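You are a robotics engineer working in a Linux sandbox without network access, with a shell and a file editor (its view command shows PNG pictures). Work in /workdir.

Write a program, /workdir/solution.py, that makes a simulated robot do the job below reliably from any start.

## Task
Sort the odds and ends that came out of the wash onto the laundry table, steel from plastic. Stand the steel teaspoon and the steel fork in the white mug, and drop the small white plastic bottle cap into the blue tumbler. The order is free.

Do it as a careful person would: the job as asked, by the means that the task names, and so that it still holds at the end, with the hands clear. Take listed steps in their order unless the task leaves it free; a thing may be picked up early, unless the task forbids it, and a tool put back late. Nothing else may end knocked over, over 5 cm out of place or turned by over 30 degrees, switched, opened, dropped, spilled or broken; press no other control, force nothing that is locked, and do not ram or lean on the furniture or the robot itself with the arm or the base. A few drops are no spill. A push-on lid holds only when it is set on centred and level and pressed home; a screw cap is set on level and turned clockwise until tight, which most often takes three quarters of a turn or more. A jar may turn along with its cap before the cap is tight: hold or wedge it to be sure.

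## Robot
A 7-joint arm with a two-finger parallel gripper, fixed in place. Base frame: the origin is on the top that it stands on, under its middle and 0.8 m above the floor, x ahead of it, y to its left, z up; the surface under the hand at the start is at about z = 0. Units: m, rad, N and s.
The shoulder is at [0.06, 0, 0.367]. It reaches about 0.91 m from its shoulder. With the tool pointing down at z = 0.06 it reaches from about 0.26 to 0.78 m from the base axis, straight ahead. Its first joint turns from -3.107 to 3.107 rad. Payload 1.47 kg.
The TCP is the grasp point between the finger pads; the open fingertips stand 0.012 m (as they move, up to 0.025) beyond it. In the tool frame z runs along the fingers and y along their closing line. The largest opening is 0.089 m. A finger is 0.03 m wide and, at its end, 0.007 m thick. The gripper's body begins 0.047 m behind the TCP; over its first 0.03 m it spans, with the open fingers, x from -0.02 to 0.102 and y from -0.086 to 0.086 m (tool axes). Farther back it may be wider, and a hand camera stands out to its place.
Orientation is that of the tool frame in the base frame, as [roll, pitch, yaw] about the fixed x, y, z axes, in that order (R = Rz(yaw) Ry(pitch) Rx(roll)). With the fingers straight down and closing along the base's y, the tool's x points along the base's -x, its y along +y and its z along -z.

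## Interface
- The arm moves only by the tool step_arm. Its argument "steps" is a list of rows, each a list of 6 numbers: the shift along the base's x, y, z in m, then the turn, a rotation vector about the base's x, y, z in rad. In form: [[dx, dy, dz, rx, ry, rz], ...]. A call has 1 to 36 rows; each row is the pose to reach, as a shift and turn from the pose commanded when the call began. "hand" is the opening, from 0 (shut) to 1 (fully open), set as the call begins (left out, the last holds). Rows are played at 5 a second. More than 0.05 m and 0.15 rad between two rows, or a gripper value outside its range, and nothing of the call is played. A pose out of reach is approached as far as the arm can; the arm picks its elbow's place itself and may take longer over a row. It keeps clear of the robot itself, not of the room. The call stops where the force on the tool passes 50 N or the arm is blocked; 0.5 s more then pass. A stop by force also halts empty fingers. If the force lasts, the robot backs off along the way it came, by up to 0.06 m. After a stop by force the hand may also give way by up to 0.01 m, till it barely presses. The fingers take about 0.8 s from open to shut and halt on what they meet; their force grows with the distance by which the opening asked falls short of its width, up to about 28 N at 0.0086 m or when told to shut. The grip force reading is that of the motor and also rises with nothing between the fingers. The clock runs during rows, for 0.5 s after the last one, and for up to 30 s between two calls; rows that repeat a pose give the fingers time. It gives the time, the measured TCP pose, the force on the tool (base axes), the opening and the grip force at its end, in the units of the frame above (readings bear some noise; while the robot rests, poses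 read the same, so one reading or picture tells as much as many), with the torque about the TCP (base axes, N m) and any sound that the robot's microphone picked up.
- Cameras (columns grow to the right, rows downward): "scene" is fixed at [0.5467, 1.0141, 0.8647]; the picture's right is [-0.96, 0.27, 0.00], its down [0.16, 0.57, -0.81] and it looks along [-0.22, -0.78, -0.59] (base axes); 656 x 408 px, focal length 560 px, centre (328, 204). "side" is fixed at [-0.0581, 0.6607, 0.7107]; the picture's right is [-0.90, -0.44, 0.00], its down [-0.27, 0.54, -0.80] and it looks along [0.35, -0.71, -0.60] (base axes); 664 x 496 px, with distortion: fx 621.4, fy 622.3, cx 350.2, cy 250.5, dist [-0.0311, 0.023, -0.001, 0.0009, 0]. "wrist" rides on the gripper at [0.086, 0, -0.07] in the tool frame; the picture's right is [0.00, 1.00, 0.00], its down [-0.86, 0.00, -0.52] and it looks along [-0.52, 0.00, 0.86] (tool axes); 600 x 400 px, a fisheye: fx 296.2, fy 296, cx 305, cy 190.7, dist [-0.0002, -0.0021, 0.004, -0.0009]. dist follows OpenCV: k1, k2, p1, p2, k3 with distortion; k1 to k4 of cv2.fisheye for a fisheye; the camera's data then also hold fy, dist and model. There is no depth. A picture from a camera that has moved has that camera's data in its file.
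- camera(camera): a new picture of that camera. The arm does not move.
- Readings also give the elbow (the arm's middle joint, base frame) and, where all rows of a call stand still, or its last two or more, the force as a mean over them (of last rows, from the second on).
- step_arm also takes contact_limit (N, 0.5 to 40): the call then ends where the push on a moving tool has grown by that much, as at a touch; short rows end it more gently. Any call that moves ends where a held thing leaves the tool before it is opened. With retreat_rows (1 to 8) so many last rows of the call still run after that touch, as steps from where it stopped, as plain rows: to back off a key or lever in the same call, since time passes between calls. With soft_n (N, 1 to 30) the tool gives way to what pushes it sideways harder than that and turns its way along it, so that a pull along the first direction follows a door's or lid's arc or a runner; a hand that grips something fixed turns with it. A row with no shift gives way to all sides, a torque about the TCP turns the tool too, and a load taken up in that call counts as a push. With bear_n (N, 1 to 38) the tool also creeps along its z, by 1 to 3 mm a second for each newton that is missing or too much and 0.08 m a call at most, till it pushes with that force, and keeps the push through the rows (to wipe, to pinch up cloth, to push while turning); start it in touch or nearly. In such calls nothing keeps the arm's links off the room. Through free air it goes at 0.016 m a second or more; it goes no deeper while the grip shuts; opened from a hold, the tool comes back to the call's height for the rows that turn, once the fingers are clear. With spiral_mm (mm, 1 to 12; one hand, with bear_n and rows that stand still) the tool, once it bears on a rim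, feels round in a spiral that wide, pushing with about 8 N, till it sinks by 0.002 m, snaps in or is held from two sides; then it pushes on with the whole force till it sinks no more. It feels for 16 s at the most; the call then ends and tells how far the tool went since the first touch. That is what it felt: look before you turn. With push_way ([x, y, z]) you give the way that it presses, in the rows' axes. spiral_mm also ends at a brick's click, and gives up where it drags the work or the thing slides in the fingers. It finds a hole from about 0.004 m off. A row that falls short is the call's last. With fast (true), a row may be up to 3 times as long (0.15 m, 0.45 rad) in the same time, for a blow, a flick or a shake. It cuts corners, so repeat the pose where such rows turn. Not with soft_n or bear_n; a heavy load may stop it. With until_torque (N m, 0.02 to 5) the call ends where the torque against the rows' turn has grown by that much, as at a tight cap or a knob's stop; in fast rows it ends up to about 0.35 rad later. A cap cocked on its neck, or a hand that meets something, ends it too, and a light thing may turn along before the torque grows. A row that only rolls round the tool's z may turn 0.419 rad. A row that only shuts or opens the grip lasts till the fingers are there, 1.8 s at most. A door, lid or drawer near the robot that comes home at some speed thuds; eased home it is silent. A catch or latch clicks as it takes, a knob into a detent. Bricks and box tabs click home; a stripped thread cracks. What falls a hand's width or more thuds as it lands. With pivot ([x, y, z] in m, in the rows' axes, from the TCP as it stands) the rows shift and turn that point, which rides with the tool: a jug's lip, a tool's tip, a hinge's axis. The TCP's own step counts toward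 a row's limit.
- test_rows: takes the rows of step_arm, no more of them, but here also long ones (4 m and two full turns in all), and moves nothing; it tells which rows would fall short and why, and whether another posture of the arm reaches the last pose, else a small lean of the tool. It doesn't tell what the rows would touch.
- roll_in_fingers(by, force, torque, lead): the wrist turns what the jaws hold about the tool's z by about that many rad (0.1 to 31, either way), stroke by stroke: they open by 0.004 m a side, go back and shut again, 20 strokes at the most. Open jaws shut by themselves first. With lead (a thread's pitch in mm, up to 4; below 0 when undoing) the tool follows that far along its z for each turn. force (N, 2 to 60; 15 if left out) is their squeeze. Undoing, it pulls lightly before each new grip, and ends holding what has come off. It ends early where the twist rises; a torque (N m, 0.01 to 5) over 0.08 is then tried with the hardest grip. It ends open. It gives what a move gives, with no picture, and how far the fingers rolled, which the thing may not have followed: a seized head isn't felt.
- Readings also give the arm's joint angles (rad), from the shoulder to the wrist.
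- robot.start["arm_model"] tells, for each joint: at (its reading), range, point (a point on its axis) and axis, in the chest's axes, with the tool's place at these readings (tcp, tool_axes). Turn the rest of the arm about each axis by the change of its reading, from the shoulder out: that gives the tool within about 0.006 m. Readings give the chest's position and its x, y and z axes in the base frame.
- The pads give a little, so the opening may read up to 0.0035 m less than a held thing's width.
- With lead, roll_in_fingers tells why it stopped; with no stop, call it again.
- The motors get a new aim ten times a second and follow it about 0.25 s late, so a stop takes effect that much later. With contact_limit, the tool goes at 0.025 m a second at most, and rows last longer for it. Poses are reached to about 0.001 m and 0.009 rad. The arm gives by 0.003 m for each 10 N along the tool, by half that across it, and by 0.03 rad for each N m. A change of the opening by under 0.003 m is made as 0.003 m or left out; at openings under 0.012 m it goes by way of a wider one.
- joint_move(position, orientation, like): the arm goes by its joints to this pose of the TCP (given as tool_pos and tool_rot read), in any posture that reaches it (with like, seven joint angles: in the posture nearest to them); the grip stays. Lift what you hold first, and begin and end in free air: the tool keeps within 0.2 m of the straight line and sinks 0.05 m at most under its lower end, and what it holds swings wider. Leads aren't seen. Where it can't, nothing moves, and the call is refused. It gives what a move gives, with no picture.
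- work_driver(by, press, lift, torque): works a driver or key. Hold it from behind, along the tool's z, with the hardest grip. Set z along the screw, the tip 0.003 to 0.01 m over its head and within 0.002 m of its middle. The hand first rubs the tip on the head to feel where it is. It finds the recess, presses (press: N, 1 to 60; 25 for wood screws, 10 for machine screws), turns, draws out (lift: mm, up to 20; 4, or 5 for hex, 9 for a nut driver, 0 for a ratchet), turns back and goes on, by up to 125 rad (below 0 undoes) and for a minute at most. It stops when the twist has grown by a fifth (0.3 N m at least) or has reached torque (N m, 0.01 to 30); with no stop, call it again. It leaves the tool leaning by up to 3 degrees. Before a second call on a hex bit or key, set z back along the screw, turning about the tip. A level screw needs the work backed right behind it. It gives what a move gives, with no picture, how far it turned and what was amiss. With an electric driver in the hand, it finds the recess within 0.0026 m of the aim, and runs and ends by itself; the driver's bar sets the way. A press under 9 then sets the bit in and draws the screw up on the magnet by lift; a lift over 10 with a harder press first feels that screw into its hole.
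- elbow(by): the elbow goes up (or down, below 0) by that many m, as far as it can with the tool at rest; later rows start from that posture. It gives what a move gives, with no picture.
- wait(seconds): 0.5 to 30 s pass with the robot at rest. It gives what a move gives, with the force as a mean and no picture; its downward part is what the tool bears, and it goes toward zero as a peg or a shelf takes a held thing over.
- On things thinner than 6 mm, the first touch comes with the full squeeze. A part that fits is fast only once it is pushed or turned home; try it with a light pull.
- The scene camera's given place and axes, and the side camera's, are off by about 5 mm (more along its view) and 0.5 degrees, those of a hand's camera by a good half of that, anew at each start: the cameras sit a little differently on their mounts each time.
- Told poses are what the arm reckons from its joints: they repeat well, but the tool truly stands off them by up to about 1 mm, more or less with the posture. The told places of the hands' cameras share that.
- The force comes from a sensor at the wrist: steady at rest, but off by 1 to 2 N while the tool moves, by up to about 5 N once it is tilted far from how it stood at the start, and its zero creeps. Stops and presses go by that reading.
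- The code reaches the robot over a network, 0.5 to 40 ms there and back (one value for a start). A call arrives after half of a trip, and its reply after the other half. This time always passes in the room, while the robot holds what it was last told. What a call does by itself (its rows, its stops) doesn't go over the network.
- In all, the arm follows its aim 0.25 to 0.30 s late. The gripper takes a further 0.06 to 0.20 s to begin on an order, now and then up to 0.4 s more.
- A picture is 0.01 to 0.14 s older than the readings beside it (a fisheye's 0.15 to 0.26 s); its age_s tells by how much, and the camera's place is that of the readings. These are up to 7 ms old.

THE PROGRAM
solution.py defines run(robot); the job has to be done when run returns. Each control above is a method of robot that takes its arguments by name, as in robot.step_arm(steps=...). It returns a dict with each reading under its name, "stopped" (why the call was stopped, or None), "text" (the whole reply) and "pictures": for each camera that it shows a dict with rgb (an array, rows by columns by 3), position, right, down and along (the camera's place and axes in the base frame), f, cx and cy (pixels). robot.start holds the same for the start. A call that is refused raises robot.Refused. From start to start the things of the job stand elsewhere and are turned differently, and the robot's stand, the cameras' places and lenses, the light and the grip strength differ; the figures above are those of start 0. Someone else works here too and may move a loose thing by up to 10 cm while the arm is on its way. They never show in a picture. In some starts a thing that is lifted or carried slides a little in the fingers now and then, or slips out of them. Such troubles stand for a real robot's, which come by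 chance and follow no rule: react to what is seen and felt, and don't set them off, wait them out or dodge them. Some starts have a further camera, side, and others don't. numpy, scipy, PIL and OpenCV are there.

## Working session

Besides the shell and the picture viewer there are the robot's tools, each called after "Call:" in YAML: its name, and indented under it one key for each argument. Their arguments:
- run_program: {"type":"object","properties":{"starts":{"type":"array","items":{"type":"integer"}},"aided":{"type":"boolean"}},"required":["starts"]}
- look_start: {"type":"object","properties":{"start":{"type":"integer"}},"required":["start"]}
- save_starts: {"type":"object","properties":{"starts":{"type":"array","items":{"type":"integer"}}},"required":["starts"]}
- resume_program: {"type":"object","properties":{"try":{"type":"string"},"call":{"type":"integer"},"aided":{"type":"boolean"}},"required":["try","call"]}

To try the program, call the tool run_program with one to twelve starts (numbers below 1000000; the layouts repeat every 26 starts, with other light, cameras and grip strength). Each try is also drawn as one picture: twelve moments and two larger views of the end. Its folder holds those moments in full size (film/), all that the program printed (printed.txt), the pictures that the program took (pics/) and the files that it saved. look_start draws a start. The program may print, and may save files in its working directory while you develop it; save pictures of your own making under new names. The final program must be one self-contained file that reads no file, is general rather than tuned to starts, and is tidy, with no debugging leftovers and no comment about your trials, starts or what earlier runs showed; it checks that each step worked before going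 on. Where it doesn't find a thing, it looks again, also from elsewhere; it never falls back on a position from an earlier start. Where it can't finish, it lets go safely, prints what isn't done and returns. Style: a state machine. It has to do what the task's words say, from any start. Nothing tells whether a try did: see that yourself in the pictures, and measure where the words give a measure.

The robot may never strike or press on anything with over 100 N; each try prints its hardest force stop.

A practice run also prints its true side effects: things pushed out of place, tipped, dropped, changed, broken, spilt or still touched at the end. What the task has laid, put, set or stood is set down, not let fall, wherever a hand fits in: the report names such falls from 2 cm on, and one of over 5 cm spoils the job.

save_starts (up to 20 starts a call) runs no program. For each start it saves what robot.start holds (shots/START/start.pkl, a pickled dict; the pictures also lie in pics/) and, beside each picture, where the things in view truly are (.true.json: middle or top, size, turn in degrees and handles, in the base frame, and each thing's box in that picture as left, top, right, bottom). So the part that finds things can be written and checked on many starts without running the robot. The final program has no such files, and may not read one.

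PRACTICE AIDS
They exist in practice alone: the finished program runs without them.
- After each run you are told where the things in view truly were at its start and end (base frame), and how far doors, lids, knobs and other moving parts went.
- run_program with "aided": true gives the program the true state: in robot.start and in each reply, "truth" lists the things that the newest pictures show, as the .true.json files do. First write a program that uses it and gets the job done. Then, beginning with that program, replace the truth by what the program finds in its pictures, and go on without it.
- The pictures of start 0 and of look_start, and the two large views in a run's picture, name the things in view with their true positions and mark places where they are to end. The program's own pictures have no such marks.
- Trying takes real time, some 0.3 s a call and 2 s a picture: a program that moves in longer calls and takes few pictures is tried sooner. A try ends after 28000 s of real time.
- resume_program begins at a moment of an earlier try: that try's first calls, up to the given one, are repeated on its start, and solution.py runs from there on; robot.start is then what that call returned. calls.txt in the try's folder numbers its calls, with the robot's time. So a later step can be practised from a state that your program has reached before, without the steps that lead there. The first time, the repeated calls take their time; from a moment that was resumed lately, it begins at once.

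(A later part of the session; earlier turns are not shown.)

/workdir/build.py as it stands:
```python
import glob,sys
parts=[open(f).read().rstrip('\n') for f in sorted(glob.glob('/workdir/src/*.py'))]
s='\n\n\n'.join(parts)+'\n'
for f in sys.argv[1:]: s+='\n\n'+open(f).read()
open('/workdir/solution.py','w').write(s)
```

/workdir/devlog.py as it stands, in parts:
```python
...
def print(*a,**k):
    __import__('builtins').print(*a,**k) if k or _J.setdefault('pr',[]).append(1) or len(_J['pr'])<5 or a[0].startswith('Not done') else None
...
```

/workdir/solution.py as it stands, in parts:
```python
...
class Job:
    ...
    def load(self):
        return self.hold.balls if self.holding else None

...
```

```bash
cd /workdir; python chk.py 3034:0.227,0.327,0.491,-0.076 3035:0.229,-0.117,0.095,-0.616 3036:0.02,0.35,0.37,0.381 3037:0.19,0.388,0.366,0.45 3039:0.256,0.061,0.482,-0.354 3038:0.407,0.091,0.535,0.036
```

```text
(no output)
```

View /workdir/pics/chk.png

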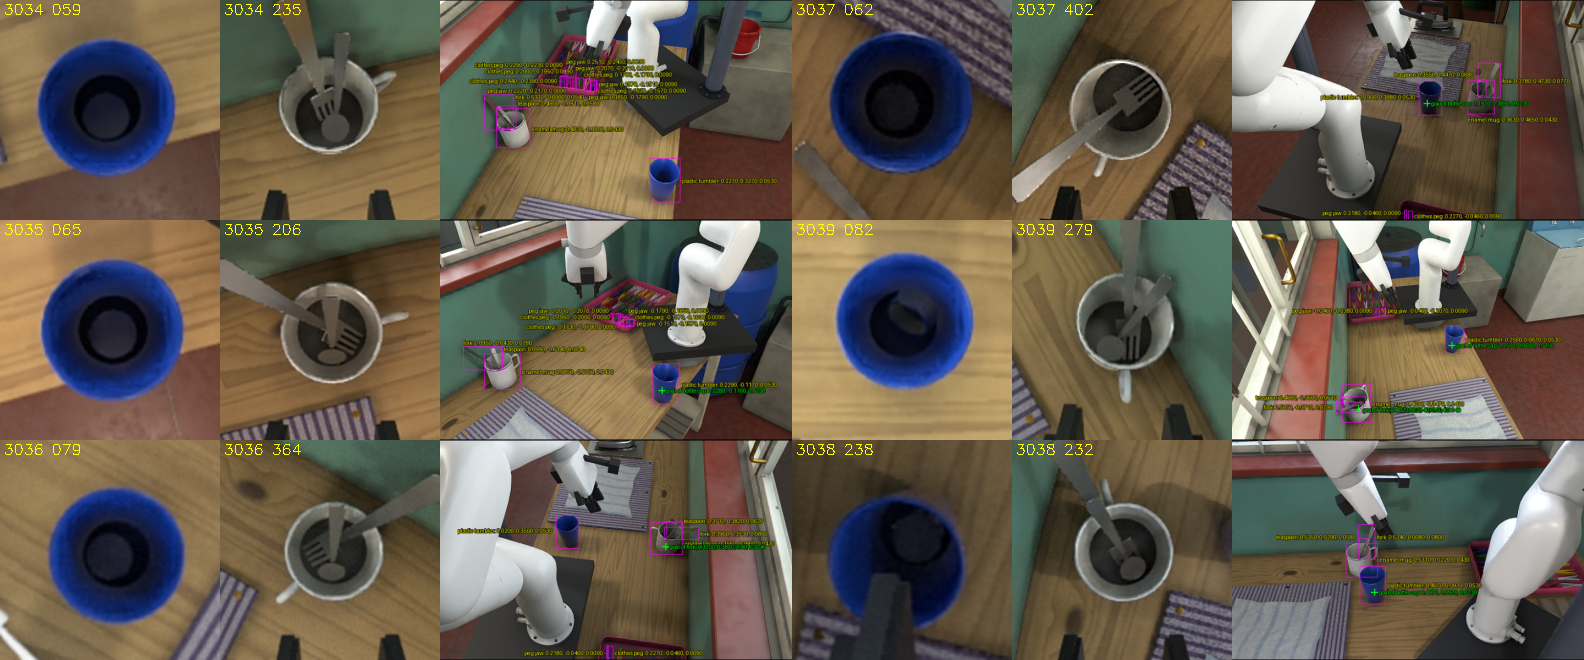

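```bash
cd /workdir; python chk.py 3041:0.174,0.277,0.429,0.078 3042:0.295,0.268,0.567,0.085 3071:0.062,0.313,0.381,0.315 3040:0.23,0.267,0.361,-0.03; python build.py devlog.py; grep -v -E 'joint_move$|camera$|wait$|step_arm$' runs/069_start3041/calls.txt | head
```

```text
(no output)
```

Call:
run_program:
  starts: [3041]
  aided: true

```text
start 3041: the program ran to its end; ended at 327 s after 211 calls; force stops 0; side effects: none; picture: runs/070_start3041/film.png
truly, at the start (base frame, m): teaspoon middle [0.201, -0.011, 0.002], turned -127.0 degrees; fork middle [0.241, 0.073, 0.002], turned -41.0 degrees; bottle cap middle [0.366, -0.165, 0.008], turned -136.0 degrees; plastic tumbler middle [0.174, 0.277, 0.053], turned 60.0 degrees; enamel mug middle [0.437, 0.091, 0.043], turned 57.0 degrees; peg jaw middle [0.215, -0.28, 0.009], turned to -0.0 degrees (shut 0.0, open 18.0); clothes peg middle [0.208, -0.274, 0.009], turned 49.0 degrees; clothes peg middle [0.194, -0.259, 0.009], turned -131.0 degrees; peg jaw middle [0.187, -0.253, 0.009], turned to -0.0 degrees (shut 0.0, open 18.0); clothes peg middle [0.231, -0.296, 0.009], turned 42.0 degrees; peg jaw middle [0.237, -0.302, 0.009], turned to -0.0 degrees (shut 0.0, open 18.0); peg jaw middle [0.171, -0.236, 0.009], turned to -0.0 degrees (shut 0.0, open 18.0); clothes peg middle [0.165, -0.23, 0.009], turned 48.0 degrees; peg jaw middle [0.253, -0.318, 0.009], turned to -0.0 degrees (shut 0.0, open 18.0); clothes peg middle [0.26, -0.324, 0.009], turned -132.0 degrees; peg jaw middle [0.15, -0.214, 0.009], turned to -0.0 degrees (shut 0.0, open 18.0)
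truly, at the end (base frame, m): teaspoon middle [0.432, 0.08, 0.064], turned 32.0 degrees; mug top [0.429, 0.079, 0.004], turned 57.0 degrees; fork middle [0.427, 0.051, 0.078], turned 91.0 degrees; plastic tumbler middle [0.174, 0.277, 0.053], turned 60.0 degrees; enamel mug middle [0.438, 0.091, 0.043], turned 57.0 degrees
truly, parts that move: peg jaw turns from 0 (shut) to 18 (open) degrees: -0 at the start, -0 to -0 on the way, -0 at the end; peg jaw turns from 0 (shut) to 18 (open) degrees: -0 at the start, -0 to -0 on the way, -0 at the end; peg jaw turns from 0 (shut) to 18 (open) degrees: -0 at the start, -0 to -0 on the way, -0 at the end; peg jaw turns from 0 (shut) to 18 (open) degrees: -0 at the start, -0 to -0 on the way, -0 at the end; peg jaw turns from 0 (shut) to 18 (open) degrees: -0 at the start, -0 to -0 on the way, -0 at the end; peg jaw turns from 0 (shut) to 18 (open) degrees: -0 at the start, -0 to -0 on the way, -0 at the end; peg jaw turns from 0 (shut) to 18 (open) degrees: -0 at the start, -0 to -0 on the way, -0 at the end; peg jaw turns from 0 (shut) to 18 (open) degrees: -0 at the start, -0 to -0 on the way, -0 at the end
teaspoon, inspect: the teaspoon is not where it was
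The cap is in the tumbler.
The fork is in the mug.
The teaspoon is in the mug.
```

```bash
cd /workdir && cp old/solution_068.py solution.py; awk '{printf "%s:%s%.1f ", $1, substr($4,1,1), $2-p; p=$2; if (NR%14==0) print ""}' runs/069_start3041/calls.txt; echo; ls runs/069_start3041 runs/069_start3041/film; python - <<'EOF'
import glob,json,numpy as np
for f in sorted(glob.glob('/workdir/runs/069_start3041/pics/*wrist.json')):
    j=json.load(open(f)); A=np.array([j['right'],j['down'],j['along']]); C=np.array([[0,1,0],[-0.857,0,-0.515],[-0.515,0,0.857]]); R=A.T@C
    p=np.array(j['position'])-R@[0.086,0,-0.07]
    if p[2]<0.06: print(f[-14:-11],p.round(4),R[:,2].round(2),R[:,1].round(2))
EOF
```

```text
1:j7.9 2:j1.4 3:j1.5 4:j1.5 5:w1.0 6:c0.0 7:j3.3 8:j1.8 9:j1.8 10:w1.0 11:c0.0 12:j3.2 13:j1.7 14:w1.0 
15:c0.0 16:j2.9 17:j1.7 18:w1.0 19:c0.0 20:s2.2 21:j2.8 22:w1.0 23:c0.0 24:s6.2 25:s1.6 26:s1.6 27:s2.4 28:j2.1 
29:j1.1 30:j1.2 31:j1.2 32:w1.0 33:c0.0 34:w1.1 35:c0.0 36:w1.1 37:c0.1 38:s1.6 39:s2.8 40:w1.0 41:c0.0 42:w1.1 
43:c0.0 44:w1.1 45:c0.0 46:s1.3 47:w1.0 48:s1.1 49:j1.8 50:w1.0 51:c0.0 52:j3.5 53:w1.0 54:c0.0 55:j3.1 56:w1.0 
57:c0.0 58:s2.1 59:j7.9 60:j2.0 61:j2.1 62:w1.0 63:c0.0 64:s6.3 65:s1.6 66:s1.3 67:s1.4 68:w1.0 69:c0.0 70:s0.9 
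71:s3.0 72:j2.3 73:j2.0 74:w1.0 75:c0.0 76:j4.5 77:w1.0 78:c0.0 79:j2.8 80:w1.0 81:c0.0 82:s2.0 83:j2.5 84:j1.6 
85:j1.2 86:w1.0 87:c0.0 88:s6.5 89:s1.5 90:s1.3 91:s1.4 92:s1.3 93:w1.0 94:c0.0 95:s2.2 96:s6.9 97:j1.8 98:j1.0 
99:j1.2 100:j1.1 101:w1.0 102:c0.0 103:w1.1 104:c0.0 105:w1.1 106:c0.0 107:s4.9 108:s3.5 109:w1.0 110:c0.0 111:w1.1 112:c0.0 
113:w1.1 114:c0.0 115:s1.0 116:w1.0 117:s2.8 118:j2.0 119:j1.6 120:j1.7 121:w1.0 122:c0.0 123:j4.4 124:w1.0 125:c0.0 126:j3.6 
127:j1.6 128:w1.0 129:c0.0 130:j3.8 131:w1.0 132:c0.0 133:j3.8 134:j1.8 135:w1.1 136:c0.0 137:s1.3 138:j8.7 139:j1.8 140:j1.3 
141:j1.3 142:w1.0 143:c0.1 144:s6.3 145:s1.6 146:s1.3 147:s1.4 148:s1.3 149:w1.0 150:c0.0 151:s1.3 152:s1.2 153:s1.1 154:s1.1 
155:s1.2 156:s1.1 157:s1.2 158:s1.3 159:s1.3 160:s1.2 161:s1.1 162:s1.2 163:s1.1 164:s0.7 165:s4.2 166:s2.2 167:s1.1 168:w1.0 
169:s2.6 170:j2.0 171:w1.0 172:c0.1 173:j2.6 174:w1.0 175:c0.0 176:j3.8 177:w1.0 178:c0.1 179:s1.3 180:j4.4 181:j1.9 182:w1.0 
183:c0.0 184:s5.9 185:s1.5 186:s1.4 187:s1.3 188:s1.3 189:w1.1 190:c0.0 191:s1.3 192:s7.0 193:j2.8 194:j1.3 195:j1.3 196:j1.2 
197:j1.3 198:j1.3 199:j1.2 200:w1.1 201:c0.0 202:w1.0 203:c0.0 204:w1.1 205:c0.0 206:s4.9 207:s3.7 208:w1.0 209:c0.1 210:w1.0 
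211:c0.0 212:w1.1 213:c0.0 214:s1.2 215:w1.0 216:s2.7 217:j2.5 218:w1.0 219:c0.0 220:j4.2 221:w1.0 222:c0.0 223:w1.3 224:c0.0 

runs/069_start3041:
calls.txt
film
film.png
pics
printed.txt
solution.py

runs/069_start3041/film:
00_0s.png
01_24s.png
02_45s.png
03_64s.png
04_82s.png
05_109s.png
06_131s.png
07_164s.png
08_197s.png
09_246s.png
10_293s.png
11_348s.png
085 [0.2538 0.0609 0.0289] [ 0.19 -0.17 -0.97] [-0.66 -0.75 -0.  ]
115 [0.2723 0.135  0.026 ] [-0.  0. -1.] [-0.68 -0.73  0.  ]
179 [ 0.1997 -0.0118  0.0297] [-0.3  -0.4  -0.87] [-0.8  0.6 -0. ]
223 [ 0.2919 -0.0615  0.0255] [-0. -0. -1.] [ 0.41 -0.91  0.  ]
```

View /workdir/pics/chk.png

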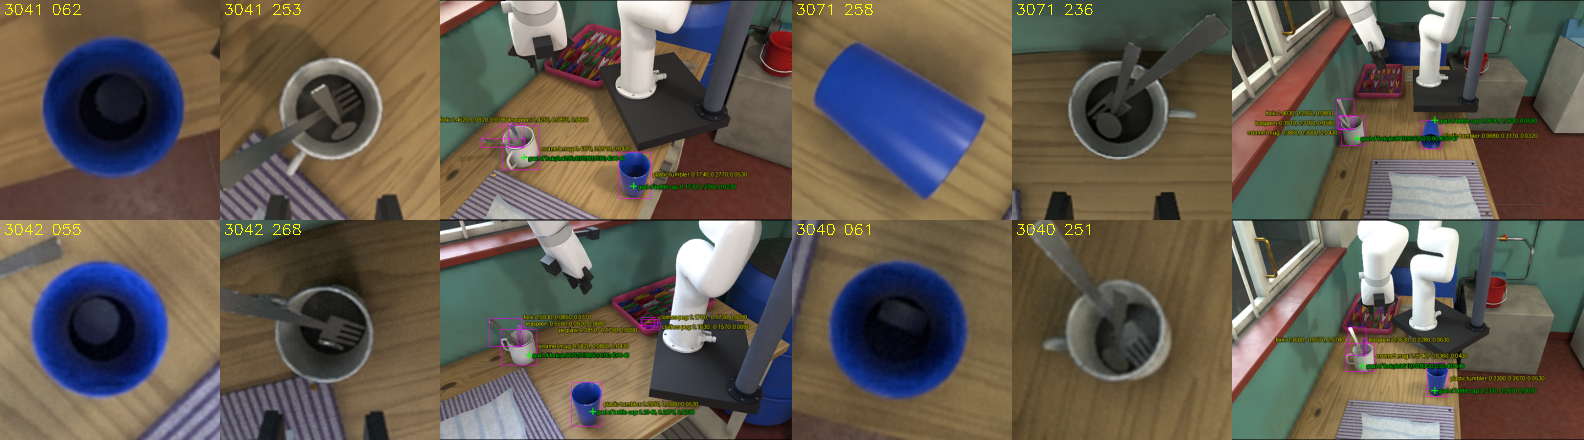

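```bash
cd /workdir && cmp solution.py old/solution_068.py && echo same && wc -l solution.py src/*.py && ls && cat devlog.py | head -80
```

```text
same
  2282 solution.py
    39 src/0_head.py
   137 src/a_arm.py
   284 src/b_room.py
   174 src/c_things.py
   521 src/d_vision.py
   114 src/dd_eyes.py
   358 src/e_plans.py
   108 src/f_body.py
   531 src/g_job.py
  4548 total
build.py
carve.py
chk.py
cp.py
dev.py
devlog.py
e.py
e1.py
ed.py
edge.py
idle.py
lib.py
offs.sh
old
ov.py
p1.py
pics
probe.py
probe10.py
probe11.py
probe2.py
probe3.py
probe4.py
probe5.py
probe6.py
probe7.py
probe8.py
probe9.py
runs
seat.sh
sh.sh
shots
solution.py
src
start0
t1.py
t10.py
t11.py
t12.py
t13.py
t14.py
t15.py
t16.py
t17.py
t17.txt
t17s.sh
t18.py
t19.py
t2.py
t20.py
t21.py
t22.py
t23.py
t24.py
t25.py
t26.py
t27.py
t28.py
t29.py
t3.py
t30.py
t31.py
t32.py
t33.py
t34.py
t35.py
t36.py
t37.py
t38.py
t39.py
t4.py
t40.py
t41.py
t42.py
t43.py
t44.py
t45.py
t46.py
t47.py
t48.py
t49.py
t5.py
t50.py
t51.py
t52.py
t53.py
t54.py
t55.py
t56.py
t57.py
t58.py
t59.py
t6.py
t60.py
t61.py
t62.py
t63.py
t64.py
t65.py
t66.py
t67.py
t7.py
t8.py
t9.py
tab.py
wall.py
walls.pkl
# development logging (never part of the final program)
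import time as _t, pickle as _p, traceback as _tb
np.set_printoptions(precision=4,suppress=True,linewidth=200)
_N={'tumbler':'plastic tumbler','mug':'enamel mug','cap':'bottle cap','fork':'fork','teaspoon':'teaspoon'}
_L=open('log.txt','w'); _J={'n':0,'pic':0,'truth':{}}
def _log(*a):
    if _L.tell()>2e6: raise SystemExit("log too long")
    print(*a,file=_L,flush=True)
_call=Body.call
def _c(self,control,**k):
    try: r=_call(self,control,**k)
    except Setback as e:
        _log('   REFUSED',control,'q',self.q,'->',np.array(k.get('like',0)),np.array(k.get('position',0))); raise
    _J['n']+=1; R=self.reading; job=_J.get('job')
    tr={n:t for t in R.get('truth',[]) for n,m in _N.items() if t['name']==m}
    for n,t in tr.items():
        o=_J['truth'].get(n)
        if o and np.linalg.norm(np.subtract(o['centre'],t['centre']))>0.004 and not(job and job.holding and job.name==n): _log('   MOVED',n,o['centre'],'->',t['centre'],t['yaw'],t['tilt'])
    _J['truth'].update(tr)
    if control!='wait':
        extra=''
        if job and job.holding and job.name in tr:
            t=tr[job.name]; c=apply(np.linalg.inv(self.tool),np.array(t['centre'])); off=((c-job.hold.spine.mean(0))*1000).round(1); extra=f" off={off}"
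            if np.linalg.norm(off-_J.get('off',off*0))>4: extra+=' SLID'; _J['off']=off
        elif job and not job.holding: _J.pop('off',0)
        odd=[x for x in R if x not in _J.setdefault('keys',set(R)) and x not in('mean force','taken') and not x.startswith(('joints allow','stopped'))]
        for x in odd: extra+=f' {x}: {R.pop(x)}'
        _log(f"  {_J['n']} {control} {k.get('camera','')}{k.get('hand','')} cl={k.get('contact_limit','')} t={R['time']:.1f} p={np.array(R['tool_pos'])} f={np.array(R['contact_force'])} m={np.array(R['moment'])} w={R['grip_width']} g={R['grasp_force']}",
             ('dq=%.2f'%np.abs(self.q-k['like']).max()) if 'like' in k else '',('LEFT' if 'left the tool' in r else 'TOUCH' if 'as much as was asked' in r else r[:90]) if r else '',extra)
    return r
Body.call=_c
_obs=Eyes.observe
def _o(self,view,ignore=()):
    t0=_t.time(); seen=_obs(self,view,ignore); out=[]
    for n,t in self.room.things.items():
        tr=_J['truth'].get(n); e=''
        if tr:
            c=np.array(tr['centre'])[:2]
            if n=='mug': c=c-0.0147*heading(np.radians(tr['yaw']))[:2]; e=f" ears{len(t.ears)}{'' if any(np.cos(w-np.radians(tr['yaw']))>0.98 for w in t.ears) else 'MISS'}"
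            e=f" d={np.linalg.norm(c-t.at)*1000:.1f}"+e
            if isinstance(t,Utensil): e+=f" dy={(np.degrees(t.yaw)-tr['yaw']+180)%360-180:.0f}"
        out.append(f"{'*' if n in seen else ''}{n[:4]} {t.score:.2f} e={t.error*1000:.0f}{e}"+('' if tr else f' {np.array(t.at)}'))
    r=self.room
    _log('   OBS',' | '.join(out),f'{_t.time()-t0:.1f}s',(self.offset*1000).round(1),f'wall {r.wall:.3f} {np.degrees(r.angle):.1f}','' if r.tray is None else f'tray {r.tray[1,0]:.3f} {r.tray[0,1]:.3f}'); return seen
Eyes.observe=_o
_look=Job.look
def _lk(self,camera='wrist'):
    v=_look(self,camera); r=self.room
    _p.dump(dict(picture=self.body.reading['pictures'][camera],balls=self.body.balls(self.hold.cover if self.holding else None),offset=self.eyes.offset,
        room=r.__dict__|{'things':{n:{k:x for k,x in t.__dict__.items() if k!='sightings'} for n,t in r.things.items()},'standing':{n:(t.foot,t.top) for n,t in r.standing.items()}},truth=dict(_J['truth']),state=_J.get('state'),name=self.name,tool=self.body.tool,q=self.body.q,
        spine=self.hold.spine if self.holding else None,placed=set(self.placed),camera=camera),open(f"look_{_J['n']:03d}.pkl",'wb'))
    return v
Job.look=_lk
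_fs=fit_standing
_lt=lies_there
def lies_there(*a):
    v=_lt(*a); _log('   NOTE lies',v); return v
def fit_standing(edges,shape,alone):
    v,s,o=_fs(edges,shape,alone); tr=_J['truth'].get('fork' if shape.tines else 'teaspoon'); d=s.top-s.foot
    _log(f"   NOTE standing {'fork' if shape.tines else 'spoon'} {v:.2f} lean {np.degrees(np.arccos(unit(d)[2])):.0f}", f"true lean {90-tr['tilt']} z {tr['centre'][2]} d={((s.top+s.foot)/2+edges.mug.grip_spot-tr['centre'])*1000}" if tr else ''); return v,s,o
_fc=floor_contrast
def floor_contrast(*a):
    v=_fc(*a); _log(f'   NOTE floor {v:.2f}'); return v
_rt=Planner.route
def _r(self,a,b,opening,load=None,landing=None,rounds=60):
    t0=_t.time(); r=_rt(self,a,b,opening,load,landing,rounds)
    if load is not None or r is None: _log('   ROUTE','careful' if landing else 'plain',None if r is None else len(r),f'dq={np.linalg.norm(a-b):.1f} {_t.time()-t0:.1f}s')
    return r
Planner.route=_r
def _wrap(name):
    f=getattr(Job,name)
    def g(self):
        _J['job']=self; _J['state']=name; _log('STATE',name,self.name,f"[{_t.time()-_J.setdefault('t0',_t.time()):.0f}s]")
        try: r=f(self)
        except Setback as e: _log('SETBACK',self.name,name,e); raise
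        except Exception: _log('SETBACK CRASH',_tb.format_exc()); raise
        if name=='approach' and self.hold:
            T=self.hold.line[-1]; u=self.hold.thing
            if isinstance(u,Utensil): a=heading(u.yaw); _log(f'   HOLD pitch {np.degrees(np.arcsin(T[:3,2]@a)):.0f}{"B" if T[:3,0]@a>0 else "A"} w={self.hold.width:.4f} shift={self.shifting} spine={self.hold.spine.ravel()}')
        return r
```

```bash
cd /workdir && cat src/f_body.py
```

```text
# ---------------------------------------------------------------- moving

class Setback(Exception):
    """A step that did not go as planned."""


class Refusal(Setback):
    """A call that the robot did not carry out."""


class Body:
    """The robot's controls, with its newest readings."""

    def __init__(self, robot):
        self.robot, self.reading, self.arm = robot, robot.start, Arm(robot.start)

    @property
    def q(self):
        return np.array(self.reading["joint angles"])

    @property
    def tool(self):
        return pose(self.reading["tool_pos"], Rotation.from_euler("xyz", self.reading["tool_rot"]).as_matrix())

    @property
    def width(self):
        return self.reading["grip_width"]

    @property
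    def push(self):
        """The upward force on the tool."""
        return self.reading["contact_force"][2]

    def balls(self, load=None):
        """Balls that cover the arm, the hand and its load as they stand."""
        hand = hand_balls(self.width) if load is None else np.vstack([hand_balls(self.width), load])
        return np.vstack([np.c_[self.arm.link_balls(self.arm.frames(self.q))[0], LINK_BALLS[:, 4]],
                          np.c_[apply(self.tool, hand[:, :3]), hand[:, 3]]])

    def call(self, control, **arguments):
        """Works a control. Gives why it stopped short, or None."""
        try:
            self.reading = {**self.reading, **getattr(self.robot, control)(**arguments)}
        except self.robot.Refused as refusal:
            raise Refusal(f"{control} was refused: {refusal}") from None
        return self.reading["stopped"]

    def picture(self, camera):
        self.call("wait", seconds=0.5)
        self.call("camera", camera=camera)
        return self.reading["pictures"][camera]

    def grip(self, opening):
        self.call("step_arm", steps=[[0.0] * 6], hand=min(1.0, opening / MAX_OPENING))

    def slide(self, goals, step=0.015, **options):
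        """Straight through these tool poses, step metres a row. Gives why it stopped short, or None."""
        start = self.tool
        corners = [np.zeros(6)] + [np.r_[T[:3, 3] - start[:3, 3],
                                         Rotation.from_matrix(T[:3, :3] @ start[:3, :3].T).as_rotvec()] for T in goals]
        lengths = np.linalg.norm(np.diff(corners, axis=0) * (1, 1, 1, 0.3, 0.3, 0.3), axis=1)
        step = max(step, lengths.sum() / (36 - len(goals)))
        rows = [np.linspace(a, b, int(length / step) + 2)[1:] for a, b, length in zip(corners, corners[1:], lengths)]
        return self.call("step_arm", steps=np.vstack(rows).tolist(), **options)

    def move(self, goals, within=0.004, **options):
        """Like slide, for a move that has to arrive."""
        stopped = self.slide(goals, **options)
        if stopped or np.linalg.norm(self.tool[:3, 3] - goals[-1][:3, 3]) > within:
            raise Setback(f"the hand did not arrive: {stopped or 'out of reach'}")

    def bear_down(self, free_push):
        """Lowers the hand in small steps till it rests lightly on what is under it."""
        for _ in range(14):
            stopped = self.call("step_arm", steps=[[0, 0, -0.0008, 0, 0, 0]] * 4)
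            if stopped or self.push - free_push > 2.5:
                return
        raise Setback("the fingers did not find the table")

    def ease_off(self, free_push=-np.inf):
        """Raises the hand in small steps till it is just clear of the table, or bears no more than free_push."""
        clear = self.tool[2, 3] + 0.0007
        for _ in range(20):
            self.call("step_arm", steps=[[0, 0, 0.0003, 0, 0, 0]] * 3)
            if self.tool[2, 3] >= clear or self.push - free_push < 1:
                return
        raise Setback("the fingers did not come off the table")

    def close_in(self, opening, free_push):
        """Narrows the jaws of a tilted hand that rests on the table, and leaves their corners there without load.

        A corner that slides over the table under load digs in, and the fingers reach farther as they begin to shut."""
        self.ease_off()
        self.grip(opening)
        self.bear_down(free_push)
        self.ease_off(free_push)

    def swing(self, goal, longest=1.2):
        """By the joints straight to this posture, in pieces; a piece that is refused is tried in shorter ones."""
        for q in np.linspace(self.q, goal, int(np.abs(goal - self.q).max() / longest) + 2)[1:]:
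            T = self.arm.tool_pose(q)[0]
            try:
                stopped = self.call("joint_move", position=T[:3, 3].tolist(), like=q.tolist(),
                                    orientation=Rotation.from_matrix(T[:3, :3]).as_euler("xyz").tolist())
            except Refusal:
                stopped = self.swing(q, longest / 3) if longest > 0.2 else self.slide([T])
            if stopped or np.linalg.norm(self.tool[:3, 3] - T[:3, 3]) > 0.01:
                raise Setback(f"the arm did not arrive: {stopped or 'out of reach'}")
```

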